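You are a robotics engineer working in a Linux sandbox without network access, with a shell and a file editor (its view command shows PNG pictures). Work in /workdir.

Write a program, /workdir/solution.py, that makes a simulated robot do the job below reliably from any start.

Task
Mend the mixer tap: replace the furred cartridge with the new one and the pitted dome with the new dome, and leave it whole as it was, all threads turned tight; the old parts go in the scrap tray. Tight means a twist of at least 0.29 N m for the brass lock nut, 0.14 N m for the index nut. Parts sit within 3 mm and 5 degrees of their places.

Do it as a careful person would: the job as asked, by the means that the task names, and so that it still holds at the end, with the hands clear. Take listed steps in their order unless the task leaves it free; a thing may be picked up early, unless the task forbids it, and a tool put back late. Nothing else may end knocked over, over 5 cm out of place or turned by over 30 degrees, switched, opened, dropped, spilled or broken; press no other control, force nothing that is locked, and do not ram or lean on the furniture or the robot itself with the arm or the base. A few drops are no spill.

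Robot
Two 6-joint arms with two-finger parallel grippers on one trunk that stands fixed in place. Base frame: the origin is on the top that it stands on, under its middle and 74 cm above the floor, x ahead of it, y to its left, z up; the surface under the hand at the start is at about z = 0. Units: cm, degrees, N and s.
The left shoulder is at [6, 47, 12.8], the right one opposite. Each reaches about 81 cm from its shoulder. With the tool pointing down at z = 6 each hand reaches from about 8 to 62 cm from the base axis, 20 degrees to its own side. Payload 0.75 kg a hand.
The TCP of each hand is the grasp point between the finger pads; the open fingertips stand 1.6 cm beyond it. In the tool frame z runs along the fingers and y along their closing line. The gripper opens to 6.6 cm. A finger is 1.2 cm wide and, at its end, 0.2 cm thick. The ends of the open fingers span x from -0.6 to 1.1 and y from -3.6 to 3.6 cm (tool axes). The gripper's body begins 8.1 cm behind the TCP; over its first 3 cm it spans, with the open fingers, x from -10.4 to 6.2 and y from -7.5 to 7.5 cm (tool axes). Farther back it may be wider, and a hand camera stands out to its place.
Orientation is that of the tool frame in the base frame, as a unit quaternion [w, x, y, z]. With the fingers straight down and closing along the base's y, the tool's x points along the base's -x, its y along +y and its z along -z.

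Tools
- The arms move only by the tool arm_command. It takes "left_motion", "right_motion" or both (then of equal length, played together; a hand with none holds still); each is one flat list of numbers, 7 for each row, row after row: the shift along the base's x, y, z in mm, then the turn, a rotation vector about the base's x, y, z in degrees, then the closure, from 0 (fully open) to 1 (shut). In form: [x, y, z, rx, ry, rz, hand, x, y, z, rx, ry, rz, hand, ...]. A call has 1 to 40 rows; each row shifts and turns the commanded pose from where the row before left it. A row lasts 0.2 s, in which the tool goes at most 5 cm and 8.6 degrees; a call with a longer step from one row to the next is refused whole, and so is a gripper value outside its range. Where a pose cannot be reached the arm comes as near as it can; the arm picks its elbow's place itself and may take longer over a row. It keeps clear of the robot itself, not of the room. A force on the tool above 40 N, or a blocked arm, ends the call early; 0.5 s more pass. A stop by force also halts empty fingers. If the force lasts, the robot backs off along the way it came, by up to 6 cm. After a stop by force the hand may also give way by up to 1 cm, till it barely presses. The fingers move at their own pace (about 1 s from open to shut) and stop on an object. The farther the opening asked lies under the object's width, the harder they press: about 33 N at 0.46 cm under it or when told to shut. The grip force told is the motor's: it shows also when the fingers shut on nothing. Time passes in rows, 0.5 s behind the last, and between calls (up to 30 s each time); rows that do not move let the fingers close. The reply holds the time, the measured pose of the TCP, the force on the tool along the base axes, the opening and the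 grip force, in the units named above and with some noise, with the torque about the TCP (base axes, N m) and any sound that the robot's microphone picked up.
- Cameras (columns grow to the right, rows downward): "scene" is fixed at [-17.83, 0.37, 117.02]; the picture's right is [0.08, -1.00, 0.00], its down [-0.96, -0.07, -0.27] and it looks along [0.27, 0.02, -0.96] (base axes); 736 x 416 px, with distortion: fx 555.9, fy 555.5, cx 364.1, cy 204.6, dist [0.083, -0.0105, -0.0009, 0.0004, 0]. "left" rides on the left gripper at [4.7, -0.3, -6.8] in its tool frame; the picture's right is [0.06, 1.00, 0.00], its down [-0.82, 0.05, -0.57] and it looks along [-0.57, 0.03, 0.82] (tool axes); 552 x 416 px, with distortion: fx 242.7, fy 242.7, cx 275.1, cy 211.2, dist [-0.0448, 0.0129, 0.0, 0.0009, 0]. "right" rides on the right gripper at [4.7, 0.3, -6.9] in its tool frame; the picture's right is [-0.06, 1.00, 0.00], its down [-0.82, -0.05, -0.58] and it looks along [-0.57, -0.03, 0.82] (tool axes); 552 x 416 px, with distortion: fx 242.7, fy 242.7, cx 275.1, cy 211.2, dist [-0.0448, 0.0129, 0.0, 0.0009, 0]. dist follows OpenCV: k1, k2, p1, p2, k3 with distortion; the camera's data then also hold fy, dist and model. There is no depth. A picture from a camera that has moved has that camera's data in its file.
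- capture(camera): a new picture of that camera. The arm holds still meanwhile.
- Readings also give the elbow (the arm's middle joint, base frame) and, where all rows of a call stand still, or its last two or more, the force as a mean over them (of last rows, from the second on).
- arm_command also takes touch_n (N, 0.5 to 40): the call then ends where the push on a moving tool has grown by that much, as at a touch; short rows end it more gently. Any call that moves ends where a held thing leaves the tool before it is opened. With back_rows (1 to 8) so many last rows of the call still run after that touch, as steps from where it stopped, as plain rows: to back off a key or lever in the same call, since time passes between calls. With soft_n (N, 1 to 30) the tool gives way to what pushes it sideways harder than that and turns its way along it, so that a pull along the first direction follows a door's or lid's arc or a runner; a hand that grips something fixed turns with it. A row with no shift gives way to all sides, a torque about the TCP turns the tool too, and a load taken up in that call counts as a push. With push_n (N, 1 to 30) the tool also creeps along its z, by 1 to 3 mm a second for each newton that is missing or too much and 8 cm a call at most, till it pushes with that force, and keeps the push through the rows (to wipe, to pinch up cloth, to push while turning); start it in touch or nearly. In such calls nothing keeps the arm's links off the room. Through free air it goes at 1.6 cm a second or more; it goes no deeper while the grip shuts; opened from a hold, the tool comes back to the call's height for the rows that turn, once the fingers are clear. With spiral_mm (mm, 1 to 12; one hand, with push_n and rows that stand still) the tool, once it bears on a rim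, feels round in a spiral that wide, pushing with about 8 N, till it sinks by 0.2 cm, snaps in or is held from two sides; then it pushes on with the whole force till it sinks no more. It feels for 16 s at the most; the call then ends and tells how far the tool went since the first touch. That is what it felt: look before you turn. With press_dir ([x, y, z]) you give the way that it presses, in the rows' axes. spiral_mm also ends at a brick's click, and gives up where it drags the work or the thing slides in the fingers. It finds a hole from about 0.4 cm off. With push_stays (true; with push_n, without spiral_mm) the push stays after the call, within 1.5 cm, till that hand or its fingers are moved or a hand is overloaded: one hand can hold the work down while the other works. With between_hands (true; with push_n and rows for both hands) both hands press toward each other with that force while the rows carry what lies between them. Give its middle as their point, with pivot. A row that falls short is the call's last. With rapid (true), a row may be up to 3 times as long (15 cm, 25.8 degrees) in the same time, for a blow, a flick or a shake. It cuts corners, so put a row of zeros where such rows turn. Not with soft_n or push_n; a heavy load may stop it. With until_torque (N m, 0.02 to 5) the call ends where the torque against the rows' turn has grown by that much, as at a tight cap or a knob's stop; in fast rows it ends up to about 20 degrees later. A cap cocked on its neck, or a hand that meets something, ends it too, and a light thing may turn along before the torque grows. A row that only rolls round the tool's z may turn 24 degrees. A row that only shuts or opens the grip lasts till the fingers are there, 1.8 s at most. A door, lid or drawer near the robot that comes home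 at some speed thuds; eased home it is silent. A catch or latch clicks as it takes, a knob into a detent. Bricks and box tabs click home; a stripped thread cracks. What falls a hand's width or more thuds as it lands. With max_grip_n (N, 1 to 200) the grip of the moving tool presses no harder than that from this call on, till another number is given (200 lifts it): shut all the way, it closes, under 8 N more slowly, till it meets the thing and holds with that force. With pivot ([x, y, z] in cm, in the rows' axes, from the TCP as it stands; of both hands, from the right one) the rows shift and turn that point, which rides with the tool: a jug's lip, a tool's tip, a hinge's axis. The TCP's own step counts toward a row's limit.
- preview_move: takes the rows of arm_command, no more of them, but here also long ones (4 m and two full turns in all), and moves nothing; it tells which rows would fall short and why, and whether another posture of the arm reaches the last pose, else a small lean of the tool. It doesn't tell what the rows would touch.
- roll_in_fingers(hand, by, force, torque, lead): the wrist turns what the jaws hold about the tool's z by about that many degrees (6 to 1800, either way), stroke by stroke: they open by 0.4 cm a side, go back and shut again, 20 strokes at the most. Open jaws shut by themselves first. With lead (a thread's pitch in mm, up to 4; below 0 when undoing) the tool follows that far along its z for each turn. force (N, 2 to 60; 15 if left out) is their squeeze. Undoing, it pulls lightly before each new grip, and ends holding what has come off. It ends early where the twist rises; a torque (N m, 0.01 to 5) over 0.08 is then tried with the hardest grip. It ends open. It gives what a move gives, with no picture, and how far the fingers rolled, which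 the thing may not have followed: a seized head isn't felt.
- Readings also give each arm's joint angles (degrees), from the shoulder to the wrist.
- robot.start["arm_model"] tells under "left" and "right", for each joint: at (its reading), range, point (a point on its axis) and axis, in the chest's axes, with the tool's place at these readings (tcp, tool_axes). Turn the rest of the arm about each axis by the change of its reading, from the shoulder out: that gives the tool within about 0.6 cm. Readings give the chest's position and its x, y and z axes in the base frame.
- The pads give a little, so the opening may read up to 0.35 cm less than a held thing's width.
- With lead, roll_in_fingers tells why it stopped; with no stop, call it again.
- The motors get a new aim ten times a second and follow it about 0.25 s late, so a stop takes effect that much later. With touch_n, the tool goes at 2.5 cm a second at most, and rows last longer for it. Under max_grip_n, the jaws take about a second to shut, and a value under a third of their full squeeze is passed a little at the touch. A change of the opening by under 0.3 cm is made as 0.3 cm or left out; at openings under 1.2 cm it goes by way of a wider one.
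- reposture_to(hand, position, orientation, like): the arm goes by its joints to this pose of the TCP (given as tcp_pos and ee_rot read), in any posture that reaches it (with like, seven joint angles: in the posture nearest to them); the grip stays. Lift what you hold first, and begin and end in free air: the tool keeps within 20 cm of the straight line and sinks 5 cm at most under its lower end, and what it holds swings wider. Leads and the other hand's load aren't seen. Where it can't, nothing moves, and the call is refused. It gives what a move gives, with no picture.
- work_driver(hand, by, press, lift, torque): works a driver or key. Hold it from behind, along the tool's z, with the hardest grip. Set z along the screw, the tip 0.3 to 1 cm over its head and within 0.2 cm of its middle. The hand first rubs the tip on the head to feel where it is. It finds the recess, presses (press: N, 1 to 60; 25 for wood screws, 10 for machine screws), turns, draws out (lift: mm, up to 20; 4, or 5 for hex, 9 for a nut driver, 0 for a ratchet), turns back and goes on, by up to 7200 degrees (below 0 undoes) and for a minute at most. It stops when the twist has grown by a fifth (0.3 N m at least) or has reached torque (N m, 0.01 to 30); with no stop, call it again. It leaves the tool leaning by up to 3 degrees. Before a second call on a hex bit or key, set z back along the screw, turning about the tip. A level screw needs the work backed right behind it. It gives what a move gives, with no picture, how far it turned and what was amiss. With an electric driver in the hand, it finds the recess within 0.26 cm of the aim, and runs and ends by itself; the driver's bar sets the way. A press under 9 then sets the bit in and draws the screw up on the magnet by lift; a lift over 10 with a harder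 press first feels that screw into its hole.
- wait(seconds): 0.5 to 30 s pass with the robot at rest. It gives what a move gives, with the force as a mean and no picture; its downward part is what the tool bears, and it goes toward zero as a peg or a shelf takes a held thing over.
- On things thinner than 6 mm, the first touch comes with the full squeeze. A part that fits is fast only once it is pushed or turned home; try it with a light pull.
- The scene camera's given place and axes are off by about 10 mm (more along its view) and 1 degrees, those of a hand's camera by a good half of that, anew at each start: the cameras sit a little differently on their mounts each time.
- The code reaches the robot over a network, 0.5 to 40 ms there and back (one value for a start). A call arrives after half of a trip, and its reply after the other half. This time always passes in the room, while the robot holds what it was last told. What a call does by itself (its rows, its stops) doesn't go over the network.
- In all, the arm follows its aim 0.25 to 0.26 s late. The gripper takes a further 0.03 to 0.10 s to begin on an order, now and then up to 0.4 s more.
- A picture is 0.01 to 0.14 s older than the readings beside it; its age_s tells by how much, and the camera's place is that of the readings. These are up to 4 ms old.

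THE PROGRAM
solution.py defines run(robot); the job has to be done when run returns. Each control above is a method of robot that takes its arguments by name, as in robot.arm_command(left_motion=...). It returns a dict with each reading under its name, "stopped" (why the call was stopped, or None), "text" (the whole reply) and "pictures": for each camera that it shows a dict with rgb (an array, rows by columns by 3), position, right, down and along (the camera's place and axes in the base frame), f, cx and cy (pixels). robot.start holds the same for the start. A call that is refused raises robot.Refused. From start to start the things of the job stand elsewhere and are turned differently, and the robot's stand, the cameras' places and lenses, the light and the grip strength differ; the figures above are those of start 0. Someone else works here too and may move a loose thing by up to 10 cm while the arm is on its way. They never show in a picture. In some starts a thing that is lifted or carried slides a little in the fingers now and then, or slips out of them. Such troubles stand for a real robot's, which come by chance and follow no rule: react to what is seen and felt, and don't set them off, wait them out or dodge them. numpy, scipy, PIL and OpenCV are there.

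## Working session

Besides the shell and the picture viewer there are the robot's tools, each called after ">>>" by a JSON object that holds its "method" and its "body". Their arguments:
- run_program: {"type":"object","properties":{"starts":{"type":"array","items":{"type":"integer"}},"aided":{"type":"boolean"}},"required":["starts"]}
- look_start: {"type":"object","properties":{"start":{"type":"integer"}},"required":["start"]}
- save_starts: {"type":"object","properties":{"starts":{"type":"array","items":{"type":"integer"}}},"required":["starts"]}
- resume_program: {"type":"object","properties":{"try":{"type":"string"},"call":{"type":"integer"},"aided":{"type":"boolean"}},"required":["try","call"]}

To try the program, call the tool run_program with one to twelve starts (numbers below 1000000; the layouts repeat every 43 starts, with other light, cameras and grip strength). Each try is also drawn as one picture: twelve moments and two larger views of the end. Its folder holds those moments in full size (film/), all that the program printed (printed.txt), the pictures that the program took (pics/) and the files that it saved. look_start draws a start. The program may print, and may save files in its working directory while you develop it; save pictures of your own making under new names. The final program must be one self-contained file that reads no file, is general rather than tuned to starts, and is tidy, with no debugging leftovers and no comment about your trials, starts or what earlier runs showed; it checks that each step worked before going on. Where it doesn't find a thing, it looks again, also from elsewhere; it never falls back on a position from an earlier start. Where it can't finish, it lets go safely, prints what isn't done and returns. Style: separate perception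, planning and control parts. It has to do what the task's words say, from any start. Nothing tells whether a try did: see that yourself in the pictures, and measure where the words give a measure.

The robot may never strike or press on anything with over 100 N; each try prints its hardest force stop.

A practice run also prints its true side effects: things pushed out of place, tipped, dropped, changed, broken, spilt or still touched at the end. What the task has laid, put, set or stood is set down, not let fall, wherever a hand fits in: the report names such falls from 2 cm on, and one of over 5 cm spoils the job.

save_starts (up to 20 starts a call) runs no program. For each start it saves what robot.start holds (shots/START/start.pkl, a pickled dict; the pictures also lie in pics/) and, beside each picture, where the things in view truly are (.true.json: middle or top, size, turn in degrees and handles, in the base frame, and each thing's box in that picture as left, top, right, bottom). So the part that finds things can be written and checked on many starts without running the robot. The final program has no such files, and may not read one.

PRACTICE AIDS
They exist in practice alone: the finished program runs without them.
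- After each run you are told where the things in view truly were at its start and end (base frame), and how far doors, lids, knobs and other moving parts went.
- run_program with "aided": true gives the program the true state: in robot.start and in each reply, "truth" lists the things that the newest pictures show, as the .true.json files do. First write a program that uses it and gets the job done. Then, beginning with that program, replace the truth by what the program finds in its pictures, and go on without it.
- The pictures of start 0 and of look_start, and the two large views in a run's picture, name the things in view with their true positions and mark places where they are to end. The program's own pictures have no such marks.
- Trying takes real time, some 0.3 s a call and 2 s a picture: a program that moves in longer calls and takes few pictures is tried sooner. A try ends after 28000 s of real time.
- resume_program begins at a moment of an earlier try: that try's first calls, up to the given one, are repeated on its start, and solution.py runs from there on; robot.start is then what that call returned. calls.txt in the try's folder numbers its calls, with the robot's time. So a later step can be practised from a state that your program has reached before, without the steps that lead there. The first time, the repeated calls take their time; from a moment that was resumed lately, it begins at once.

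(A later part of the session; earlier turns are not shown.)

```bash
cd /workdir && sed -n 1800,2130p solution.py
```

```text
        """Lower whatever the fingers hold until it rests, and open them."""
        if self.held:
            self.slide(self.pose.shifted(-UP * (self.foot[2] + 1.0 if self.part else 2.0)), 3.0, step=0.4)
        self.release(max(self.width + 1.2, 4.0))

    def set_down(self, place):
        """Lower the held part until it rests at `place`, let go and see that it stands."""
        part, bench = self.part, self.bench
        self.go(self.placing(place, 3.5))
        self.inspect()
        self.settle(self.placing(place, 1.2), self.hold.p, within=0.12)
        self.slide(self.placing(place, -1.0), 3.0, step=0.2)
        if self.foot[2] - place.p[2] > 1.6:
            raise Trouble(f"the {part.name} meets something before it stands")
        place = bench.loose[part] = Pose(at_height(self.foot, place.p[2]), place.R)
        bench.fallen.add(part)
        self.release(self.width + (0.7 if by_ends(self.hold) else 1.2))
        self.glide(self.pose.shifted((-self.pose.R[:, 2] if by_ends(self.hold) else UP) * self.HOVER), step=0.8)
        if not leans(place):
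            seen = self.measure(part, place, 2.0)
            if seen is None:
                raise Trouble(f"the {part.name} doesn't stand where it was put")
            bench.loose[part] = Pose(at_height(seen.p, place.p[2]), seen.R)
            bench.fallen.discard(part)

    def turn_over(self, place, first, last):
        """Turn over the lever, which lies on its back: roll the hand till the bar hangs down, stand the bar on its
        tip, and swing the hub down about that, so that it swivels between the pads."""
        swing = lever_swing(place, last)
        self.grip(LEVER, place, first)
        self.glide(first.shifted(UP * (LEVER_LENGTH + 2.0)), step=1.0)
        self.glide(swing[0].shifted(UP * 2.0), step=1.0)
        self.slide(swing[0].shifted(-UP), 3.0)
        for pose in swing[1:]:
            self.lean(pose, 4.0)
        self.slide(self.pose.shifted(-UP), 3.0)
        self.release(LEVER.opening)
        self.glide(self.pose.shifted(UP * self.HOVER), step=0.8)

    # --- working on the tap ---

    def on_axis(self, z, yaw):
        return hand_pose(at_height(self.tap, z), yaw)

    def over_tap(self, z, yaw):
        pose = self.model.reaching(self.on_axis(z, yaw))
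        if pose is None:
            raise Trouble("the tap is out of reach")
        return pose

    def stroke_yaw(self, way):
        """The yaw from which a full stroke can be turned: `way` is 1 to tighten and -1 to undo."""
        return self.outward + way * self.STROKE / 2

    def rises(self, travel, force):
        """Pull the gripped part straight up; returns whether it comes along by `travel`."""
        return self.slide(self.pose.shifted(UP * travel), force, step=0.35) < 0.3

    def _grip_again(self, part, z, way):
        """Let go of the nut, turn back for a new stroke and grip it at the height z."""
        self.release(part.width + 1.1)
        goal = self.on_axis(z, self.stroke_yaw(way))
        self.roll(self.model.joints_for(goal)[5] - self.q[5])
        self.settle(goal, within=0.06)
        self.shut_on(part, part.width)

    def unscrew(self, part):
        """Undo the gripped nut under a steady light pull, so that it rises as soon as it is free."""
        thread = THREADS[part]
        for stroke in range(1, int(thread.turns * 360 / self.STROKE) + 7):
            free = self.pose.p[2] + 0.25
            self.lean(self.pose.shifted(UP * (0.2 if self.stretched else 0.35)), -4.0)
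            for _ in range(5):
                if self.pose.p[2] < free:
                    self.roll(-self.STROKE / 5)
            self.press(UP * 0.3)
            if self.pose.p[2] > free and self.rises(0.9, 7.0):
                return
            risen = min(stroke * self.STROKE / 360, thread.turns) * thread.pitch
            self._grip_again(part, part.seat + part.grip + risen, -1)
        raise Trouble(f"the {part.name} doesn't come off its thread")

    def lower_onto_tap(self, attitude):
        """Lower the held part along the tap's axis until it rests, feeling round where it catches."""
        def over(offset, z):
            return self.placing(Pose(at_height(self.tap + offset, z), attitude))

        fitting = FITTINGS[self.part]
        force = fitting.force if abs(upright_pitch(self.hold)) < 12 else min(fitting.force, 8.0)
        above = over(0, max(fitting.entry, self.bench.top) + 1.3)
        self.go(self.model.reaching(above) or above)
        start = max(fitting.entry, self.bench.top) + 0.5
        offsets = [0, 0] + [level(a) * r for r, step in ((0.15, 90), (0.3, 60)) for a in range(0, 360, step)]
        for offset in offsets:
            if not self.inspect() or self.hold.inverse().p[2] < self.part.grip - 0.7:
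                raise Trouble(f"the {self.part.name} doesn't sit right in the fingers")
            for z in sorted({min(start, max(self.foot[2], fitting.entry + 0.5)), fitting.entry + 0.5}, reverse=True):
                if self.model.joints_for(over(offset, z)) is not None:
                    self.settle(over(offset, z), self.hold.p, within=0.04 if z < fitting.entry + 0.6 else 0.15)
            self.slide(over(offset, fitting.entry - 0.8), min(force, 6.0), step=0.2)
            if self.foot[2] < fitting.entry - 0.2:
                self.slide(over(0, self.part.seat - 0.5), force, step=0.3)
                if self.foot[2] < fitting.deep and np.linalg.norm((self.foot - self.tap)[:2]) < 0.7:
                    return
            self.slide(over(offset, fitting.entry + 0.5), 25.0, step=0.4)
        raise Trouble(f"the {self.part.name} doesn't go onto the tap")

    def _tighten(self, thread, running, step):
        """One stroke. Returns how far it turned and, once the nut is tight, the twist beyond the `running` one."""
        turned, firm = 0.0, []
        while turned < self.STROKE - 1:
            angle = min(3.0 if firm else step, self.STROKE - turned)
            self.roll(angle)
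            turned += angle
            if self.twist - np.median(running) < 0.65 * thread.tight:
                firm = []
                running.append(self.twist)
                continue
            firm.append(self.steady_twist() - np.median(running))
            slipping = len(firm) >= 6 and np.mean(firm[-3:]) < np.mean(firm[-6:-3]) + 0.005
            if firm[-1] > 1.6 * thread.tight or (slipping and np.mean(firm[-4:]) > 1.15 * thread.tight):
                return turned, max(firm)
        return turned, None

    def screw_on(self, part):
        """Turn the gripped nut, which rests on its thread, till it proves tight in two grips; returns the twist."""
        thread, total, running, was_tight = THREADS[part], 0.0, [0.1] * 3, False
        while total < (thread.turns + 4) * 360:
            self.lean(self.pose, 1.5)
            early = total + self.STROKE < 0.66 * thread.turns * 360
            turned, twist = self._tighten(thread, running, 3.0 if was_tight else 40.0 if early else 10.0)
            total += turned
            if twist:
                self.roll(-1.0)
            if twist and was_tight and turned < 45:
                self.release(part.opening)
                if total < 0.55 * thread.turns * 360:
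                    raise Trouble(f"the {part.name} jams on its thread")
                return twist
            was_tight = bool(twist)
            self._grip_again(part, part.seat + part.grip + 0.15, 1)
        raise Trouble(f"the {part.name} doesn't get tight")

    def rise_from(self, part):
        """Take the open fingers straight up from the tap's topmost part."""
        self.open(part.opening)
        above = Pose(at_height(self.pose.p, part.seat + self.bench.proud + part.grip + 3.0), self.pose.R)
        self.glide(self.model.reaching(above) or above, step=0.8)

    def push_home(self, part):
        """Press on a face of the tap's topmost part with both fingertips, till it snaps in or goes no farther."""
        near = np.linalg.norm((self.pose.p - self.tap)[:2]) < 3 and abs(self.q[5]) < 150
        yaw = yaw_of(self.pose) if near else self.outward
        seated = self.on_axis(part.seat + PUSHES[part].face + 1.6, yaw)
        above = seated.shifted(UP * (self.bench.proud + 1.5))
        self.go(above.shifted(UP * 0.5))
        self.open(PUSHES[part].opening)
        self.settle(above, within=0.06)
        self.slide(seated.shifted(-UP * 0.6), 28.0, step=0.25, until="snap")
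        self.relax()
        self.glide(self.pose.shifted(UP * 2.0), step=0.8)
        self.bench.proud = 0.0


# ======================================================================================
# The job
# ======================================================================================


class Job:
    TRIES = 5

    def __init__(self, robot):
        self.robot, self.bench = robot, Bench()
        self.right, self.left = Hand(robot, "right", self.bench), Hand(robot, "left", self.bench)
        self.hand = self.right

    @property
    def other_hand(self):
        return self.left if self.hand is self.right else self.right

    def steps(self):
        return [("finding the tap", self.survey),
                ("taking off the index nut", lambda: self.remove(INDEX_NUT)),
                ("taking off the lever", lambda: self.remove(LEVER)),
                ("scrapping the pitted dome", lambda: self.discard(OLD_DOME)),
                ("taking off the lock nut", lambda: self.remove(LOCK_NUT)),
                ("scrapping the furred cartridge", lambda: self.discard(OLD_CARTRIDGE)),
                ("fitting the new cartridge", lambda: self.install(NEW_CARTRIDGE)),
                ("tightening the lock nut", lambda: self.install(LOCK_NUT)),
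                ("fitting the new dome", lambda: self.install(NEW_DOME)),
                ("fitting the lever", lambda: self.install(LEVER)),
                ("tightening the index nut", lambda: self.install(INDEX_NUT)),
                ("checking the scrap tray", self.check_scrap)]

    # --- finding things ---

    def survey(self):
        bench, hand = self.bench, self.right
        if abs(self.left.pose.p[1]) < 38:
            self.left.retreat()
        hand.wake()
        views = []
        for pose in survey_poses(hand.model):
            hand.glide(pose)
            views.append(hand.look())
        middle = standing((28, 0, OLD_DOME.seat))
        domes = [seen for view in views for seen in find(view, OLD_DOME.shape, middle, 24.0, 3.0, count=3)]
        for dome in sorted(domes, key=lambda seen: -seen.score)[:4]:
            close_views = hand.calibrate(standing(at_height(dome.pose.p, 0)), 20.0, INDEX_NUT.shape, INDEX_NUT.seat)
            if close_views:
                break
        else:
            raise Trouble("the tap is not to be seen")
        views += close_views
        self.square_up(views)
        bench.tap = hand.calibration.tap_pose()
        lever = spin(close_views, LEVER.shape, standing(at_height(hand.tap, LEVER.seat)))
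        lever = refine(close_views, LEVER.shape, lever, lever, [0.05, 0.05, 0.1, 0, 0, 5])
        bench.lever_heading = heading(lever.R[:, 0])
        for view in views:
            bench.note(view)
        bench.tray = find_tray(views, hand.chain.shoulder + [20, 17, 0], 32.0)
        for part in (NEW_CARTRIDGE, NEW_DOME):
            place = most_seen([self.candidates(view, part) for view in views])
            if place:
                bench.loose[part] = place
        bench.find_easel()
        for part in (NEW_CARTRIDGE, NEW_DOME):
            if part not in bench.loose:
                self.locate(part)

    def square_up(self, views):
        """Turn the calibrated frame so that the foot of the robot's mast lies where it belongs."""
        hand = self.right
        for view in views:
            view.camera = hand.model.camera(view.joints)
        feet = [seen.pose.p for view in views for seen in find(view, MAST_FOOT, standing(MAST_PLACE), 4.0, 0.2, count=1)
                if seen.score > 0.2]
        if feet:
            foot = np.median(feet, 0)
            hand.calibration.swing(heading(MAST_PLACE - hand.chain.shoulder) - heading(foot - hand.chain.shoulder))
        for view in views:
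            view.camera = hand.model.camera(view.joints)

    def candidates(self, view, part, near=None, reach=45.0):
        """Sightings of a loose part that don't coincide with anything else that is known."""
        others = cKDTree(self.bench.things(without=part)[:, :2])
        near = standing(self.bench.ground(self.bench.tap.p + [0, -15, 0] if near is None else near))
        return [seen for seen in find(view, part.shape, near, reach, 0.2)
                if seen.score > Hand.SURE and others.query(seen.pose.p[:2])[0] > 0.5 * part.shape.radius]

    def wider_views(self):
        hand = self.hand
        for pose in survey_poses(hand.model):
            hand.go(pose)
            yield hand.look()
        for turned, side in itertools.product((0, 70, -70), range(0, 360, 90)):
            yield hand.look_at(self.bench.tap.p + level(side + 45) * 13, turned)
        picture = self.robot.capture(camera="scene")["pictures"]["scene"]
        yield View(picture["rgb"], Lens(picture), given_pose(picture))

    def confirm(self, part, near, reach):
        for turned in (0, 70, -70):
            view = self.hand.look_at(near, turned)
            for seen in self.candidates(view, part, near, reach) if view else ():
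                return seen.pose
        return None

    def seek_standing(self, part, last):
        """The pose of a part that stands near `last` or anywhere else; or None."""
        place = self.confirm(part, last.p, 14.0) if last else None
        for view in filter(None, self.wider_views()) if place is None else ():
            for seen in self.candidates(view, part)[:2]:
                place = self.confirm(part, seen.pose.p, 4.0)
                if place:
                    return place
        return place

    def covered_spots(self, part, last):
        """Spots that used to be vacant and are not now: first those around `last`, then farther out."""
        bench, tried = self.bench, []
        near = bench.ground(middle_of(part, last) if last else bench.tap.p)
        for middle in [near] + [near + level(side) * 18 for side in range(0, 360, 90)]:
            views, vacant = self.hand.look_round(middle, (0, 70, -70)), bench.vacant(part, middle)
            spots = find_covered(views, vacant, part.shape) if views and len(vacant) else []
            for spot in sorted(map(bench.ground, spots), key=lambda spot: np.linalg.norm(spot - near))[:4]:
                if all(np.linalg.norm(spot - other) > 1.5 for other in tried):
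                    tried.append(spot)
                    yield spot
        place = self.seek_standing(part, last)
        if place:
            yield bench.ground(place.p)

    def seek_fallen(self, part, last):
        """The pose of a part that may have come to rest any way up, from close views; or None."""
        for spot in self.covered_spots(part, last):
            views = self.hand.look_round(spot, (-100, 0, 100), part.shape.height + 6.0)
            place = find_fallen(views, part.shape, spot) if len(views) > 1 else None
            if place and self.bench.room_for(part, middle_of(part, place)) > 0.9:
                return place
        return None

    def locate(self, part):
        """Where the loose part is now; what one hand doesn't see, the other one looks for."""
        last = self.bench.loose.get(part)
        ways = [self.seek_fallen] if part in self.bench.fallen else [self.seek_standing, self.seek_fallen]
        searches = list(itertools.product((self.hand, self.other_hand), ways))
        if last is None:  # a part that hasn't been seen yet is more likely hidden than fallen
            searches.sort(key=lambda search: ways.index(search[1]))
        for hand, seek in searches:
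            self.use(hand)
            place = seek(part, last)
            if place:
                self.bench.loose[part] = place
                return place
        raise Trouble(f"the {part.name} is not to be seen")

    def locate_tray(self):
        """Find the tray anew; what stands in it has moved with it."""
        bench, last = self.bench, self.bench.tray
        inside = [part for part, pose in bench.loose.items() if bench.in_tray(pose.p)]
        views = self.hand.look_round(last.p, (30, -30)) if last else []
        tray = find_tray(views, last.p, 20.0) if views else None
        wider = filter(None, self.wider_views())
        while tray is None:
            views.append(next(wider, None))
            if views[-1] is None:
                raise Trouble("the scrap tray is not to be seen")
            tray = find_tray(views, self.right.chain.shoulder + [20, 17, 0], 36.0)
        bench.tray = tray
```

```bash
cd /workdir && sed -n 2130,2410p solution.py
```

```text
        bench.tray = tray
        for part in inside:
            bench.loose[part] = bench.loose[part].shifted(tray.p - last.p)

    # --- moving parts ---

    def use(self, hand):
        """Work with this hand from now on, the other one out of its way."""
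        if hand is not self.hand:
            self.hand.retreat()
            self.hand = hand
        if not hand.calibrated:
            hand.wake()
            top = self.bench.mounted[-1] if self.bench.mounted else None
            if not hand.calibrate(self.bench.tap, 0.3, top.shape if top else TAP_BODY, top.seat if top else 0.0):
                raise Trouble(f"the {hand.side} hand doesn't find the tap")
            hand.calibration.agree_with(self.bench.tap)

    def plan_pick(self, hand, part, place):
        """The best grasp of a loose part with which this hand can also bring it to the tap."""
        outward = heading(self.bench.tap.p - hand.chain.shoulder)
        margin = level(outward) * (2.5 if hand is self.left else 0.0)
        at_tap = at_height(self.bench.tap.p + margin, self.bench.top + part.grip)
        pitches = [pitch for pitch in (0, 10, -10, 20, -20, 30, -30, 40)
                   if hand.model.joints_for(hand_pose(at_tap, outward + (150 if pitch < 0 else 0), pitch)) is not None]
        yaws = np.arange(0, 360, 15)
        if part is LEVER:
            yaws = heading(place.R[:, 0]) + np.array([0, 25, -25, 155, -155])
        poses = [hand_pose(place.p + UP * part.grip, yaw, pitch) for yaw in yaws for pitch in pitches]
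        return choose_grasp(hand.model, self.bench.obstacles(part), poses, part.opening, self.bench.top + 1.0)

    def tip_up(self, part, place):
        """Give the fallen part a quarter turn, or move it to where that can be done; returns False if it can't."""
        hand, obstacles = self.hand, self.bench.obstacles(part)
        grasps = tipping_grasps(hand.model, obstacles, part, place)
        if grasps and part is LEVER:
            hand.turn_over(place, *grasps)
            return True
        grasp = (grasps[0] if grasps else fallen_grasp(hand.model, obstacles, part, place, MOVING)
                 or end_grasp(hand.model, obstacles, part, place))
        if grasp:
            hand.grip(part, place, grasp)
            hand.carry(part)
            self.park()
        return grasp is not None

    def stand_up(self, part):
        """Find the loose part and, if it has fallen over, stand it up; returns its pose."""
        for _ in range(self.TRIES):
            place = self.locate(part)
            if not leans(place):
                return place
            if not self.tip_up(part, place):
                if self.hand is self.left or np.linalg.norm(place.p - self.left.chain.shoulder) > 58:
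                    break
                self.use(self.left)
        raise Cramped(f"the {part.name} has fallen over and can't be stood up")

    def hand_for(self, part, place):
        """The hand that is to take a standing part: the right one, unless the left has much more room."""
        right = self.plan_pick(self.right, part, place)
        left = None if right and right.room > 1.0 else self.plan_pick(self.left, part, place)
        return self.left if left and (right is None or left.room > right.room + 0.7) else self.right

    def pick(self, part):
        """Find the loose part and take it."""
        self.use(self.right if part in self.bench.fallen else self.hand_for(part, self.bench.loose[part]))
        place = self.stand_up(part)
        hand = self.hand_for(part, place)
        if hand is not self.hand:
            self.use(hand)
            place = self.stand_up(part)
        grasp = self.plan_pick(self.hand, part, place)
        if grasp is None or grasp.room < 0:
            raise Cramped(f"the fingers can't get at the {part.name}")
        self.hand.grip(part, place, grasp.pose)
        self.hand.carry(part)

    def detach(self, part):
        """Take the topmost part off the tap; returns False if it isn't there."""
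        self.use(self.right)
        hand = self.hand
        yaw = hand.outward
        if part in THREADS:
            yaw = hand.stroke_yaw(-1)
        elif part is LEVER:
            yaw = self.bench.lever_heading + (180 if abs(wrap(self.bench.lever_heading - yaw)) > 150 else 0)
        place = hand.grip_on_tap(part, yaw)
        if place is None:
            self.bench.take_off(part)
            self.bench.lose(part, hand.tap)
            return False
        if part in THREADS and not leans(place):
            hand.unscrew(part)
        elif not hand.rises(max(1.5, TAP_BODY.height + 0.3 - hand.foot[2]), 10.0 if part in THREADS else 30.0):
            raise Trouble(f"the {part.name} doesn't come off")
        hand.carry(part)
        return True

    def fetch(self, part):
        """Take the part off the tap or from where it lies; parts that leave the hand no room there are moved away."""
        if part in self.bench.mounted and self.detach(part):
            return
        try:
            self.pick(part)
        except Cramped:
            for other in self.bench.neighbours(part):
                with suppress(Cramped):
                    self.persist(other, self.pick, self.park)
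            self.pick(part)

    def plan_put(self, spot, turned=None, least_room=-np.inf, rise=3.5):
        """The roomiest pose of the held part on `spot`, with this heading if one is given; or None.

        A part that can't be brought upright yet is laid so that it can be tipped up next."""
        hand, part, obstacles = self.hand, self.hand.part, self.bench.obstacles()
        places = resting_poses(part, hand.hold, spot, range(0, 360, 15) if turned is None else [turned])
        poses = [hand.placing(place) for place in places
                 if place.R[2, 2] > 0.5 or tipping_grasps(hand.model, obstacles, part, place)]
        grasp = choose_grasp(hand.model, obstacles, poses, min(MAX_OPENING, part.width + 1.2), rise)
        return grasp.pose @ hand.hold if grasp and grasp.room > least_room else None

    def park(self):
        """Set the held part down on a bare spot."""
        hand, part, unfit = self.hand, self.hand.part, []
        for _ in range(2 * self.TRIES):
            for spot in self.bench.parking_spots(part, hand.chain.shoulder, unfit):
                place = self.plan_put(spot.p, heading(spot.R[:, 0]) if part is LEVER else None, least_room=0.3)
                view = hand.look_at(spot.p) if place else None
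                if view and spot_is_bare(view, part.shape, spot):
                    hand.set_down(place)
                    return
                unfit.append(spot.p)
        raise Trouble(f"there is no room to put the {part.name} down")

    def scrap(self):
        """Set the held part down in the scrap tray."""
        bench, part = self.bench, self.hand.part
        self.locate_tray()
        place = self.plan_put(bench.tray_spot(part))
        if place is None:
            raise Trouble(f"the hand can't bring the {part.name} into the tray")
        self.hand.set_down(place)
        if not bench.in_tray(bench.loose[part].p, 0.7 * part.shape.radius):
            raise Trouble(f"the {part.name} is not in the tray")

    def scrapped(self, part):
        """Whether the part is seen in the scrap tray."""
        if part in self.bench.mounted:
            return False
        self.use(self.right)
        self.locate_tray()
        return self.bench.in_tray(middle_of(part, self.locate(part)))

    def mount(self, part):
        """Bring the held part onto the tap and make it fast."""
        hand, bench = self.hand, self.bench
        self.right.heard, self.left.heard = [], []
        place = self.plan_put(at_height(hand.tap, part.seat), bench.lever_heading if part is LEVER else None,
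                              rise=FITTINGS[part].entry + 0.2 - part.seat)
        if place is None or leans(place):
            raise Trouble(f"the hand can't bring the {part.name} onto the tap")
        hand.lower_onto_tap(place.R)
        bench.put_on(part, hand.foot[2])
        hand.release(part.opening)
        if part in THREADS:
            self.tighten(part)
        seated = self.sits(part)
        if part in PUSHES and not seated:
            self.use(self.right)
            self.hand.push_home(part)
            seated = self.sits(part)
        if not seated:
            raise Trouble(f"the {part.name} doesn't sit in its place")

    def tighten(self, part):
        """Grip the nut that rests on its thread squarely, and screw it on."""
        self.hand.rise_from(part)
        self.use(self.right)
        place = self.hand.grip_on_tap(part, self.hand.stroke_yaw(1))
        if place is None or leans(place) or place.p[2] > FITTINGS[part].deep + 0.3:
            raise Trouble(f"the {part.name} doesn't rest on its thread")
        twist = self.hand.screw_on(part)
        self.bench.proud = 0.0
        print(f"The {part.name} is tightened to about {twist:.2f} N m.")

    def sits(self, part):
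        """Whether the part that has just been fitted is seen in its place; the lever must have snapped in, too."""
        hand, bench = self.hand, self.bench
        hand.rise_from(part)
        seen = hand.see_on_tap(part)
        if seen is None or leans(seen):
            raise Trouble(f"the {part.name} doesn't stand upright on the tap")
        rise = seen.p[2] - part.seat
        bench.proud = rise if rise > 0.28 else 0.0
        if part is LEVER and abs(wrap(heading(seen.R[:, 0]) - bench.lever_heading)) > 3.0:
            raise Trouble("the lever doesn't point the way it did")
        return not bench.proud and (part is not LEVER or "snap" in hand.heard)

    # --- steps, each tried again after a mishap ---

    def remove(self, part):
        self.persist(part, self.fetch, self.park)

    def discard(self, part):
        self.persist(part, self.fetch, self.scrap, done=self.scrapped)

    def install(self, part):
        self.persist(part, self.fetch, lambda: self.mount(part))

    def check_scrap(self):
        for part in (OLD_DOME, OLD_CARTRIDGE):
            self.discard(part)

    def persist(self, part, take, finish, done=None):
        """Unless it is `done` with, `take` the part from wherever it is and `finish` with it."""
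        for attempt in range(1, self.TRIES + 1):
            try:
                if attempt > 1:
                    self.free_hand()
                if attempt > 2 and part in self.bench.loose:
                    self.bench.fallen.add(part)
                if not (done and done(part)):
                    take(part)
                    finish()
                return
            except Trouble as trouble:
                self.note_loss(part)
                if attempt == self.TRIES:
                    raise
                print(f"{str(trouble).capitalize()}; trying again.")

    def note_loss(self, part):
        """A part that has left the fingers is sought below them: on the tap, if that is there."""
        hand, bench = self.hand, self.bench
        if hand.part and not hand.held:
            if np.linalg.norm((hand.foot - hand.tap)[:2]) < 3:
                bench.put_on(hand.part, hand.foot[2])
            else:
                bench.lose(hand.part, hand.foot)
            hand.part = None
        if part in bench.mounted:
            bench.proud = Bench.MOST_PROUD

    def free_hand(self):
        """Put down what the hand holds, or let go of what it grips, and rise."""
        hand = self.hand
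        if hand.part:
            self.park()
        else:
            hand.let_go()
        above = Pose(at_height(hand.pose.p, max(hand.pose.p[2], hand.carry_height)), hand.pose.R)
        hand.go(hand.model.reaching(above) or above)

    def stand_clear(self):
        for move in (self.free_hand, self.hand.let_go, self.hand.retreat):
            try:
                move()
            except Trouble as trouble:
                print(f"In bringing the hand clear: {trouble}.")


def run(robot):
    job = Job(robot)
    steps = job.steps()
    try:
        while steps:
            steps[0][1]()
            steps.pop(0)
    except Exception as trouble:  # whatever it is, the hand must still let go safely
        print(f"Stopped: {trouble}. Not done: {', '.join(name for name, _ in steps)}.")
    job.stand_clear()
    if not steps:
        print("The tap is mended.")
```

>>> {"method": "run_program", "body": {"starts": [420,421,422,423,424,425,426,427,428,429,430,432]}}

```text
start 420: the program ran to its end; ended at 1394 s after 1209 calls; force stops 0; side effects: none; picture: runs/067_start420/film.png
truly, at the start (base frame, cm): new cartridge middle [20.1, -14.3, 5.0], turned -107.0 degrees; new dome middle [14.8, -2.4, 2.2], turned 89.0 degrees; tap lever middle [22.3, 3.0, 19.0], turned -150.0 degrees; index nut middle [24.0, 0.0, 20.5], turned -150.0 degrees; pitted dome middle [24.0, 0.0, 15.1], turned -150.0 degrees; mixer scrap top [22.2, -29.2, 0.4], turned -56.0 degrees; tap leaflet middle [49.1, 38.3, 13.3], turned -83.0 degrees; scrap tray middle [22.2, -29.2, 1.3], turned -56.0 degrees; large float middle [5.0, -24.0, 1.3], turned -79.0 degrees
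truly, at the end (base frame, cm): new dome middle [24.1, 0.1, 15.1], turned 119.0 degrees; tap lever middle [22.4, 3.0, 19.0], turned -153.0 degrees; index nut middle [24.0, 0.0, 20.5], turned -65.0 degrees; furred cartridge middle [23.2, -24.8, 5.4], turned -150.0 degrees; pitted dome middle [21.7, -32.1, 2.6], turned -134.0 degrees; mixer scrap top [22.2, -29.2, 0.4], turned -56.0 degrees; tap leaflet middle [49.1, 38.3, 13.3], turned -83.0 degrees; scrap tray middle [22.2, -29.2, 1.3], turned -56.0 degrees; easing oil cap middle [66.0, -58.0, 15.2], turned -103.0 degrees
The part left the fingers; trying again.
The lock nut is tightened to about 0.53 N m.
The new dome is not where it was; trying again.
The index nut is tightened to about 0.36 N m.
The tap is mended.

start 421: the program ran to its end; ended at 1341 s after 1187 calls; force stops 0; side effects: none; picture: runs/067_start421/film.png
truly, at the start (base frame, cm): new cartridge middle [15.1, -21.8, 5.0], turned 60.0 degrees; new dome middle [13.3, -6.6, 2.2], turned -19.0 degrees; tap lever middle [22.3, 3.0, 19.0], turned -150.0 degrees; index nut middle [24.0, 0.0, 20.5], turned -150.0 degrees; pitted dome middle [24.0, 0.0, 15.1], turned -150.0 degrees; mixer scrap top [35.2, -21.5, 0.4], turned 68.0 degrees; tap leaflet middle [38.8, 43.9, 13.3], turned -71.0 degrees; scrap tray middle [35.2, -21.5, 1.3], turned 68.0 degrees; large float middle [5.0, -24.0, 1.3], turned -79.0 degrees
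truly, at the end (base frame, cm): new dome middle [23.9, 0.0, 15.1], turned 72.0 degrees; tap lever middle [22.4, 3.0, 19.0], turned -151.0 degrees; index nut middle [24.0, 0.0, 20.5], turned -65.0 degrees; furred cartridge middle [33.7, -17.1, 5.4], turned -149.0 degrees; pitted dome middle [36.5, -24.1, 2.6], turned 167.0 degrees; mixer scrap top [35.2, -21.5, 0.4], turned 68.0 degrees; tap leaflet middle [38.8, 43.9, 13.3], turned -71.0 degrees; easing oil cap middle [66.0, -58.0, 15.2], turned -103.0 degrees; scrap tray middle [35.2, -21.5, 1.3], turned 68.0 degrees
The lock nut is tightened to about 0.49 N m.
The index nut is tightened to about 0.32 N m.
The tap is mended.

start 422: the program ran to its end; ended at 1333 s after 1157 calls; force stops 0; side effects: none; picture: runs/067_start422/film.png
truly, at the start (base frame, cm): new cartridge middle [43.5, -6.0, 5.0], turned -169.0 degrees; new dome middle [30.3, -14.8, 2.2], turned 140.0 degrees; tap lever middle [22.3, 3.0, 19.0], turned -150.0 degrees; index nut middle [24.0, 0.0, 20.5], turned -150.0 degrees; pitted dome middle [24.0, 0.0, 15.1], turned -150.0 degrees; mixer scrap top [24.8, -31.8, 0.4], turned -78.0 degrees; tap leaflet middle [42.6, 42.7, 13.3], turned -79.0 degrees; scrap tray middle [24.8, -31.8, 1.3], turned -78.0 degrees; large float middle [5.0, -24.0, 1.3], turned -79.0 degrees
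truly, at the end (base frame, cm): new cartridge middle [24.0, -0.1, 15.6], turned -154.0 degrees; new dome middle [24.0, -0.1, 15.1], turned -160.0 degrees; tap lever middle [22.2, 2.9, 19.0], turned -148.0 degrees; index nut middle [24.0, 0.0, 20.5], turned -79.0 degrees; furred cartridge middle [27.4, -27.8, 5.4], turned -164.0 degrees; pitted dome middle [23.2, -34.2, 2.6], turned -179.0 degrees; mixer scrap top [24.8, -31.8, 0.4], turned -78.0 degrees; tap leaflet middle [42.6, 42.7, 13.3], turned -79.0 degrees; scrap tray middle [24.8, -31.8, 1.3], turned -78.0 degrees; easing oil cap middle [66.0, -58.0, 15.2], turned -103.0 degrees
The lock nut is tightened to about 0.48 N m.
The new dome is not where it was; trying again.
The index nut is tightened to about 0.23 N m.
The tap is mended.

start 423: the program ran to its end; ended at 1303 s after 1159 calls; force stops 0; side effects: none; picture: runs/067_start423/film.png
truly, at the start (base frame, cm): new cartridge middle [24.1, -12.5, 5.0], turned -162.0 degrees; new dome middle [41.9, -0.7, 2.2], turned -167.0 degrees; tap lever middle [17.3, 3.0, 19.0], turned -150.0 degrees; index nut middle [19.0, 0.0, 20.5], turned -150.0 degrees; pitted dome middle [19.0, 0.0, 15.1], turned -150.0 degrees; mixer scrap top [13.2, -26.3, 0.4], turned -76.0 degrees; tap leaflet middle [40.1, 38.6, 13.3], turned -103.0 degrees; scrap tray middle [13.2, -26.3, 1.3], turned -76.0 degrees; tap grease lid middle [59.0, -45.0, 4.2], turned -86.0 degrees
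truly, at the end (base frame, cm): new dome middle [19.0, 0.0, 15.1], turned -138.0 degrees; tap lever middle [17.4, 3.0, 19.0], turned -151.0 degrees; index nut middle [19.0, 0.0, 20.5], turned -61.0 degrees; furred cartridge middle [15.8, -22.5, 5.4], turned -165.0 degrees; pitted dome middle [11.9, -29.0, 2.6], turned 105.0 degrees; tap leaflet middle [40.1, 38.6, 13.3], turned -103.0 degrees; easing oil cap middle [61.0, -58.0, 15.2], turned -103.0 degrees; tap grease lid middle [59.0, -45.0, 4.2], turned -86.0 degrees; easing oil can middle [61.0, -58.0, 8.0], turned -103.0 degrees; scrap tray middle [13.2, -26.3, 1.3], turned -76.0 degrees; tap grease tub middle [59.0, -45.0, 2.4], turned -86.0 degrees
The lock nut is tightened to about 0.47 N m.
The part left the fingers; trying again.
The index nut is tightened to about 0.23 N m.
The tap is mended.

start 424: the program ran to its end; ended at 1235 s after 1149 calls; force stops 0; side effects: none; picture: runs/067_start424/film.png
truly, at the start (base frame, cm): new cartridge middle [44.2, -7.3, 5.0], turned 99.0 degrees; new dome middle [18.5, -5.9, 2.2], turned 170.0 degrees; tap lever middle [27.3, -2.0, 19.0], turned -150.0 degrees; index nut middle [29.0, -5.0, 20.5], turned -150.0 degrees; pitted dome middle [29.0, -5.0, 15.1], turned -150.0 degrees; mixer scrap top [24.6, -38.3, 0.4], turned -90.0 degrees; scrap tray middle [24.6, -38.3, 1.3], turned -90.0 degrees; large float middle [10.0, -29.0, 1.3], turned -79.0 degrees; tap leaflet middle [60.8, 26.0, 13.3], turned -99.0 degrees
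truly, at the end (base frame, cm): new dome middle [29.1, -4.9, 15.1], turned 50.0 degrees; tap lever middle [27.3, -2.0, 19.0], turned -151.0 degrees; index nut middle [29.0, -5.0, 20.5], turned -85.0 degrees; furred cartridge middle [27.8, -35.2, 5.4], turned -180.0 degrees; pitted dome middle [22.5, -40.4, 2.6], turned 179.0 degrees; mixer scrap top [24.7, -38.3, 0.4], turned -90.0 degrees; scrap tray middle [24.7, -38.3, 1.3], turned -90.0 degrees; large float middle [10.0, -29.0, 1.3], turned -79.0 degrees; tap leaflet middle [60.8, 26.0, 13.3], turned -99.0 degrees
The lock nut is tightened to about 0.56 N m.
The index nut is tightened to about 0.31 N m.
The tap is mended.

start 425: the program ran to its end; ended at 1268 s after 1140 calls; force stops 0; side effects: none; picture: runs/067_start425/film.png
truly, at the start (base frame, cm): new cartridge middle [12.6, -3.8, 5.0], turned 123.0 degrees; new dome middle [37.0, -7.7, 2.2], turned 134.0 degrees; tap lever middle [22.3, 3.0, 19.0], turned -150.0 degrees; index nut middle [24.0, 0.0, 20.5], turned -150.0 degrees; pitted dome middle [24.0, 0.0, 15.1], turned -150.0 degrees; mixer scrap top [36.3, -23.4, 0.4], turned -150.0 degrees; tap leaflet middle [46.2, 30.5, 13.3], turned -76.0 degrees; scrap tray middle [36.3, -23.4, 1.3], turned -150.0 degrees; large float middle [5.0, -24.0, 1.3], turned -79.0 degrees
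truly, at the end (base frame, cm): new dome middle [24.0, 0.0, 15.1], turned 105.0 degrees; tap lever middle [22.4, 3.0, 19.0], turned -153.0 degrees; index nut middle [24.0, 0.0, 20.5], turned -66.0 degrees; furred cartridge middle [37.5, -19.1, 5.4], turned -179.0 degrees; pitted dome middle [35.6, -26.2, 2.6], turned -148.0 degrees; mixer scrap top [36.3, -23.4, 0.4], turned -150.0 degrees; tap leaflet middle [46.2, 30.5, 13.3], turned -76.0 degrees; scrap tray middle [36.3, -23.4, 1.3], turned -150.0 degrees; easing oil cap middle [66.0, -58.0, 15.2], turned -103.0 degrees
The lock nut is tightened to about 0.48 N m.
The index nut is tightened to about 0.29 N m.
The tap is mended.

start 426: the program ran to its end; ended at 1198 s after 1091 calls; force stops 0; side effects: none; picture: runs/067_start426/film.png
truly, at the start (base frame, cm): new cartridge middle [39.3, -4.2, 5.0], turned -111.0 degrees; new dome middle [19.3, -14.5, 2.2], turned -105.0 degrees; tap lever middle [12.3, 3.0, 19.0], turned -150.0 degrees; index nut middle [14.0, 0.0, 20.5], turned -150.0 degrees; pitted dome middle [14.0, 0.0, 15.1], turned -150.0 degrees; mixer scrap top [17.3, -27.2, 0.4], turned 95.0 degrees; tap leaflet middle [37.4, 37.1, 13.3], turned -83.0 degrees; scrap tray middle [17.3, -27.2, 1.3], turned 95.0 degrees; tap grease lid middle [54.0, -45.0, 4.2], turned -86.0 degrees
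truly, at the end (base frame, cm): new dome middle [14.0, 0.1, 15.1], turned -113.0 degrees; tap lever middle [12.3, 3.0, 19.0], turned -150.0 degrees; index nut middle [14.0, 0.0, 20.5], turned -149.0 degrees; furred cartridge middle [13.7, -24.2, 5.4], turned -136.0 degrees; pitted dome middle [19.7, -28.9, 2.6], turned 180.0 degrees; mixer scrap top [17.3, -27.2, 0.4], turned 95.0 degrees; tap leaflet middle [37.4, 37.1, 13.3], turned -83.0 degrees; easing oil cap middle [56.0, -58.0, 15.2], turned -103.0 degrees; tap grease lid middle [54.0, -45.0, 4.2], turned -86.0 degrees; easing oil can middle [56.0, -58.0, 8.0], turned -103.0 degrees; tap grease tub middle [54.0, -45.0, 2.4], turned -86.0 degrees; scrap tray middle [17.3, -27.2, 1.3], turned 95.0 degrees
The lock nut is tightened to about 0.55 N m.
The index nut is tightened to about 0.30 N m.
The tap is mended.

start 427: the program ran to its end; ended at 1325 s after 1157 calls; force stops 0; side effects: none; picture: runs/067_start427/film.png
truly, at the start (base frame, cm): new cartridge middle [43.9, -16.6, 5.0], turned 129.0 degrees; new dome middle [11.1, -6.4, 2.2], turned -102.0 degrees; tap lever middle [22.3, 3.0, 19.0], turned -150.0 degrees; index nut middle [24.0, 0.0, 20.5], turned -150.0 degrees; pitted dome middle [24.0, 0.0, 15.1], turned -150.0 degrees; mixer scrap top [19.7, -26.7, 0.4], turned -112.0 degrees; scrap tray middle [19.7, -26.7, 1.3], turned -112.0 degrees; tap leaflet middle [51.2, 33.7, 13.3], turned -71.0 degrees; large float middle [5.0, -24.0, 1.3], turned -79.0 degrees
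truly, at the end (base frame, cm): new dome middle [24.0, 0.1, 15.1], turned -133.0 degrees; tap lever middle [22.3, 2.9, 19.0], turned -150.0 degrees; index nut middle [24.0, 0.0, 20.5], turned -62.0 degrees; furred cartridge middle [17.8, -22.6, 5.4], turned -150.0 degrees; pitted dome middle [21.0, -29.3, 2.6], turned 165.0 degrees; mixer scrap top [19.7, -26.6, 0.4], turned -112.0 degrees; tap leaflet middle [51.2, 33.7, 13.3], turned -71.0 degrees; scrap tray middle [19.7, -26.6, 1.3], turned -112.0 degrees; easing oil cap middle [66.0, -58.0, 15.2], turned -103.0 degrees
The lock nut is tightened to about 0.48 N m.
The index nut is tightened to about 0.26 N m.
The tap is mended.

start 428: the program ran to its end; ended at 1286 s after 1149 calls; force stops 0; side effects: none; picture: runs/067_start428/film.png
truly, at the start (base frame, cm): new cartridge middle [21.8, -14.9, 5.0], turned -109.0 degrees; new dome middle [47.3, -13.8, 2.2], turned -57.0 degrees; tap lever middle [22.3, 3.0, 19.0], turned -150.0 degrees; index nut middle [24.0, 0.0, 20.5], turned -150.0 degrees; pitted dome middle [24.0, 0.0, 15.1], turned -150.0 degrees; mixer scrap top [21.5, -28.2, 0.4], turned -114.0 degrees; tap leaflet middle [40.6, 40.4, 13.3], turned -94.0 degrees; scrap tray middle [21.5, -28.2, 1.3], turned -114.0 degrees; large float middle [5.0, -24.0, 1.3], turned -79.0 degrees
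truly, at the end (base frame, cm): new dome middle [24.1, 0.0, 15.1], turned -27.0 degrees; tap lever middle [22.3, 3.0, 19.0], turned -151.0 degrees; index nut middle [24.0, 0.0, 20.5], turned -84.0 degrees; furred cartridge middle [19.8, -24.1, 5.4], turned -151.0 degrees; pitted dome middle [22.6, -31.1, 2.6], turned 164.0 degrees; tap leaflet middle [40.6, 40.4, 13.3], turned -94.0 degrees; scrap tray middle [21.5, -28.2, 1.3], turned -114.0 degrees; easing oil cap middle [66.0, -58.0, 15.2], turned -103.0 degrees
The lock nut is tightened to about 0.52 N m.
The lever is not where it was; trying again.
The index nut is tightened to about 0.26 N m.
The tap is mended.

start 429: the program ran to its end; ended at 1451 s after 1273 calls; force stops 0; side effects: none; picture: runs/067_start429/film.png
truly, at the start (base frame, cm): new cartridge middle [11.8, 0.5, 5.0], turned -14.0 degrees; new dome middle [0.6, -12.0, 2.2], turned -42.0 degrees; tap lever middle [17.3, 3.0, 19.0], turned -150.0 degrees; index nut middle [19.0, 0.0, 20.5], turned -150.0 degrees; pitted dome middle [19.0, 0.0, 15.1], turned -150.0 degrees; mixer scrap top [18.9, -28.3, 0.4], turned 113.0 degrees; tap leaflet middle [35.1, 40.5, 13.3], turned -70.0 degrees; scrap tray middle [18.9, -28.3, 1.3], turned 113.0 degrees; tap grease lid middle [59.0, -45.0, 4.2], turned -86.0 degrees; large float middle [0.0, -24.0, 1.3], turned -79.0 degrees
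truly, at the end (base frame, cm): new dome middle [19.0, 0.0, 15.1], turned 153.0 degrees; tap lever middle [17.4, 3.0, 19.0], turned -151.0 degrees; index nut middle [19.0, 0.0, 20.5], turned -60.0 degrees; furred cartridge middle [20.7, -24.1, 5.4], turned -166.0 degrees; pitted dome middle [17.8, -31.0, 2.6], turned -151.0 degrees; mixer scrap top [18.9, -28.3, 0.4], turned 113.0 degrees; tap leaflet middle [35.1, 40.5, 13.3], turned -70.0 degrees; easing oil cap middle [61.0, -58.0, 15.2], turned -103.0 degrees; scrap tray middle [18.9, -28.3, 1.3], turned 113.0 degrees; tap grease lid middle [59.0, -45.0, 4.2], turned -86.0 degrees; easing oil can middle [61.0, -58.0, 8.0], turned -103.0 degrees; tap grease tub middle [59.0, -45.0, 2.4], turned -86.0 degrees
The lock nut is not where it was; trying again.
The lock nut is tightened to about 0.52 N m.
The part left the fingers; trying again.
The part left the fingers; trying again.
The index nut is tightened to about 0.33 N m.
The tap is mended.

start 430: the program ran to its end; ended at 1188 s after 1141 calls; force stops 0; side effects: none; picture: runs/067_start430/film.png
truly, at the start (base frame, cm): new cartridge middle [7.4, -9.0, 5.0], turned -125.0 degrees; new dome middle [33.2, -14.1, 2.2], turned -94.0 degrees; tap lever middle [17.3, -2.0, 19.0], turned -150.0 degrees; index nut middle [19.0, -5.0, 20.5], turned -150.0 degrees; pitted dome middle [19.0, -5.0, 15.1], turned -150.0 degrees; mixer scrap top [26.5, -38.0, 0.4], turned -91.0 degrees; tap leaflet middle [41.9, 30.2, 13.3], turned -86.0 degrees; scrap tray middle [26.5, -38.0, 1.3], turned -91.0 degrees
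truly, at the end (base frame, cm): new dome middle [19.0, -5.0, 15.1], turned -94.0 degrees; tap lever middle [17.3, -2.0, 19.0], turned -150.0 degrees; index nut middle [19.0, -5.0, 20.5], turned -64.0 degrees; furred cartridge middle [23.4, -34.7, 5.4], turned 149.0 degrees; pitted dome middle [28.6, -40.2, 2.6], turned 89.0 degrees; mixer scrap top [26.5, -38.0, 0.4], turned -91.0 degrees; tap leaflet middle [41.9, 30.2, 13.3], turned -86.0 degrees; scrap tray middle [26.5, -38.0, 1.3], turned -91.0 degrees; easing oil cap middle [61.0, -63.0, 15.2], turned -103.0 degrees; tap grease lid middle [59.0, -50.0, 4.2], turned -86.0 degrees; tap grease tub middle [59.0, -50.0, 2.4], turned -86.0 degrees
The lock nut is tightened to about 0.58 N m.
The index nut is tightened to about 0.23 N m.
The tap is mended.

start 432: the program ran to its end; ended at 1364 s after 1186 calls; force stops 0; side effects: none; picture: runs/067_start432/film.png
truly, at the start (base frame, cm): new cartridge middle [11.9, 0.1, 5.0], turned -48.0 degrees; new dome middle [20.5, -13.2, 2.2], turned -108.0 degrees; tap lever middle [22.3, 3.0, 19.0], turned -150.0 degrees; index nut middle [24.0, 0.0, 20.5], turned -150.0 degrees; pitted dome middle [24.0, 0.0, 15.1], turned -150.0 degrees; mixer scrap top [32.3, -31.6, 0.4], turned -84.0 degrees; tap leaflet middle [42.8, 39.8, 13.3], turned -92.0 degrees; scrap tray middle [32.3, -31.6, 1.3], turned -84.0 degrees; large float middle [5.0, -24.0, 1.3], turned -79.0 degrees
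truly, at the end (base frame, cm): new dome middle [24.0, 0.1, 15.1], turned 57.0 degrees; tap lever middle [22.4, 3.0, 19.0], turned -151.0 degrees; index nut middle [24.0, 0.0, 20.5], turned -67.0 degrees; furred cartridge middle [28.9, -28.7, 5.4], turned -165.0 degrees; pitted dome middle [34.8, -33.4, 2.6], turned -164.0 degrees; mixer scrap top [32.3, -31.6, 0.4], turned -84.0 degrees; tap leaflet middle [42.8, 39.8, 13.3], turned -92.0 degrees; scrap tray middle [32.3, -31.6, 1.3], turned -84.0 degrees; easing oil cap middle [66.0, -58.0, 15.2], turned -103.0 degrees
The lock nut is tightened to about 0.61 N m.
The index nut is tightened to about 0.34 N m.
The tap is mended.
```

```bash
cd /workdir; tail -32 runs/066_start418/calls.txt; echo; tail -32 runs/067_start426/calls.txt; cmp solution.py solution_v3.py && echo same
```

```text
1118 1217.0 s arm_command
1119 1217.9 s arm_command
1120 1218.6 s arm_command
1121 1220.6 s arm_command
1122 1221.5 s arm_command
1123 1221.5 s capture
1124 1222.7 s reposture_to
1125 1227.2 s arm_command
1126 1228.2 s arm_command
1127 1228.2 s capture
1128 1231.1 s arm_command
1129 1232.0 s arm_command
1130 1233.0 s arm_command
1131 1233.0 s capture
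1132 1235.1 s arm_command
1133 1236.0 s arm_command
1134 1236.1 s capture
1135 1238.2 s arm_command
1136 1239.1 s arm_command
1137 1239.1 s capture
1138 1242.1 s arm_command
1139 1243.0 s arm_command
1140 1243.0 s capture
1141 1245.1 s arm_command
1142 1246.0 s arm_command
1143 1246.1 s capture
1144 1247.1 s arm_command
1145 1248.0 s arm_command
1146 1249.0 s arm_command
1147 1249.9 s arm_command
1148 1252.0 s arm_command
1149 1253.8 s arm_command

1060 1160.5 s arm_command
1061 1161.2 s arm_command
1062 1163.2 s arm_command
1063 1164.1 s arm_command
1064 1164.1 s capture
1065 1165.2 s reposture_to
1066 1169.4 s arm_command
1067 1170.4 s arm_command
1068 1171.4 s arm_command
1069 1171.4 s capture
1070 1174.3 s arm_command
1071 1175.2 s arm_command
1072 1175.3 s capture
1073 1177.4 s arm_command
1074 1178.3 s arm_command
1075 1179.3 s arm_command
1076 1179.3 s capture
1077 1181.3 s arm_command
1078 1182.2 s arm_command
1079 1182.2 s capture
1080 1185.1 s arm_command
1081 1186.1 s arm_command
1082 1186.1 s capture
1083 1188.2 s arm_command
1084 1189.1 s arm_command
1085 1189.2 s capture
1086 1190.2 s arm_command
1087 1191.2 s arm_command
1088 1192.2 s arm_command
1089 1193.1 s arm_command
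1090 1195.1 s arm_command
1091 1198.2 s arm_command
same
```

```bash
cd /workdir; sed -n 1085,1123p runs/066_start418/calls.txt | tr '\n' ';'; echo; sed -n 1030,1064p runs/067_start426/calls.txt | tr '\n' ';'
cat > solution.py <<'E'
import numpy as np
from scipy.spatial.transform import Rotation
def run(robot):
    r = robot.start
    print('width', r['right_grip_width'], 'tcp', r['right_tcp_pos'], 'joints', r['right_joint angles'])
    w,x,y,z = r['right_ee_rot']; ax = Rotation.from_quat([x,y,z,w]).as_matrix()[:,2]
    def step(a):
        robot.arm_command(right_motion=[0,0,0,*(ax*a).tolist(),1], max_grip_n=30)
        r = robot.arm_command(right_motion=[0,0,0,0,0,0,1]*3)
        t = [i for i in robot.capture(camera='right').get('truth',[]) if 'index' in str(i)]
        print(a, 'w', r['right_grip_width'], 'twist %.2f' % (-np.array(r['right_wrist_torque'])@ax), str(t)[:170], [l for l in r['text'].splitlines() if 'heard' in l])
    step(0)
    for a in [3]*5+[-3]*12+[-20]*3: step(a)
E
```

```text
1085 1191.9 s arm_command;1086 1192.6 s arm_command;1087 1193.3 s arm_command;1088 1194.1 s arm_command;1089 1194.8 s arm_command;1090 1195.5 s arm_command;1091 1196.2 s arm_command;1092 1197.0 s arm_command;1093 1197.7 s arm_command;1094 1198.4 s arm_command;1095 1199.1 s arm_command;1096 1199.9 s arm_command;1097 1200.6 s arm_command;1098 1201.3 s arm_command;1099 1202.0 s arm_command;1100 1202.8 s arm_command;1101 1203.5 s arm_command;1102 1204.2 s arm_command;1103 1205.1 s arm_command;1104 1206.0 s arm_command;1105 1207.0 s arm_command;1106 1207.9 s arm_command;1107 1208.8 s arm_command;1108 1209.5 s arm_command;1109 1210.3 s arm_command;1110 1211.0 s arm_command;1111 1211.7 s arm_command;1112 1212.4 s arm_command;1113 1213.2 s arm_command;1114 1213.9 s arm_command;1115 1214.6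 s arm_command;1116 1215.3 s arm_command;1117 1216.1 s arm_command;1118 1217.0 s arm_command;1119 1217.9 s arm_command;1120 1218.6 s arm_command;1121 1220.6 s arm_command;1122 1221.5 s arm_command;1123 1221.5 s capture;
1030 1135.9 s arm_command;1031 1136.7 s arm_command;1032 1137.4 s arm_command;1033 1138.2 s arm_command;1034 1138.9 s arm_command;1035 1139.7 s arm_command;1036 1140.4 s arm_command;1037 1141.2 s arm_command;1038 1141.9 s arm_command;1039 1142.6 s arm_command;1040 1143.4 s arm_command;1041 1144.1 s arm_command;1042 1144.9 s arm_command;1043 1145.6 s arm_command;1044 1146.3 s arm_command;1045 1147.1 s arm_command;1046 1147.8 s arm_command;1047 1148.6 s arm_command;1048 1149.3 s arm_command;1049 1150.1 s arm_command;1050 1151.0 s arm_command;1051 1152.0 s arm_command;1052 1153.5 s arm_command;1053 1154.7 s arm_command;1054 1155.6 s arm_command;1055 1156.3 s arm_command;1056 1157.1 s arm_command;1057 1157.8 s arm_command;1058 1158.6 s arm_command;1059 1159.5 s arm_command;1060 1160.5 s arm_command;1061 1161.2 s arm_command;1062 1163.2 s arm_command;1063 1164.1 s arm_command;1064 1164.1 s capture;
```

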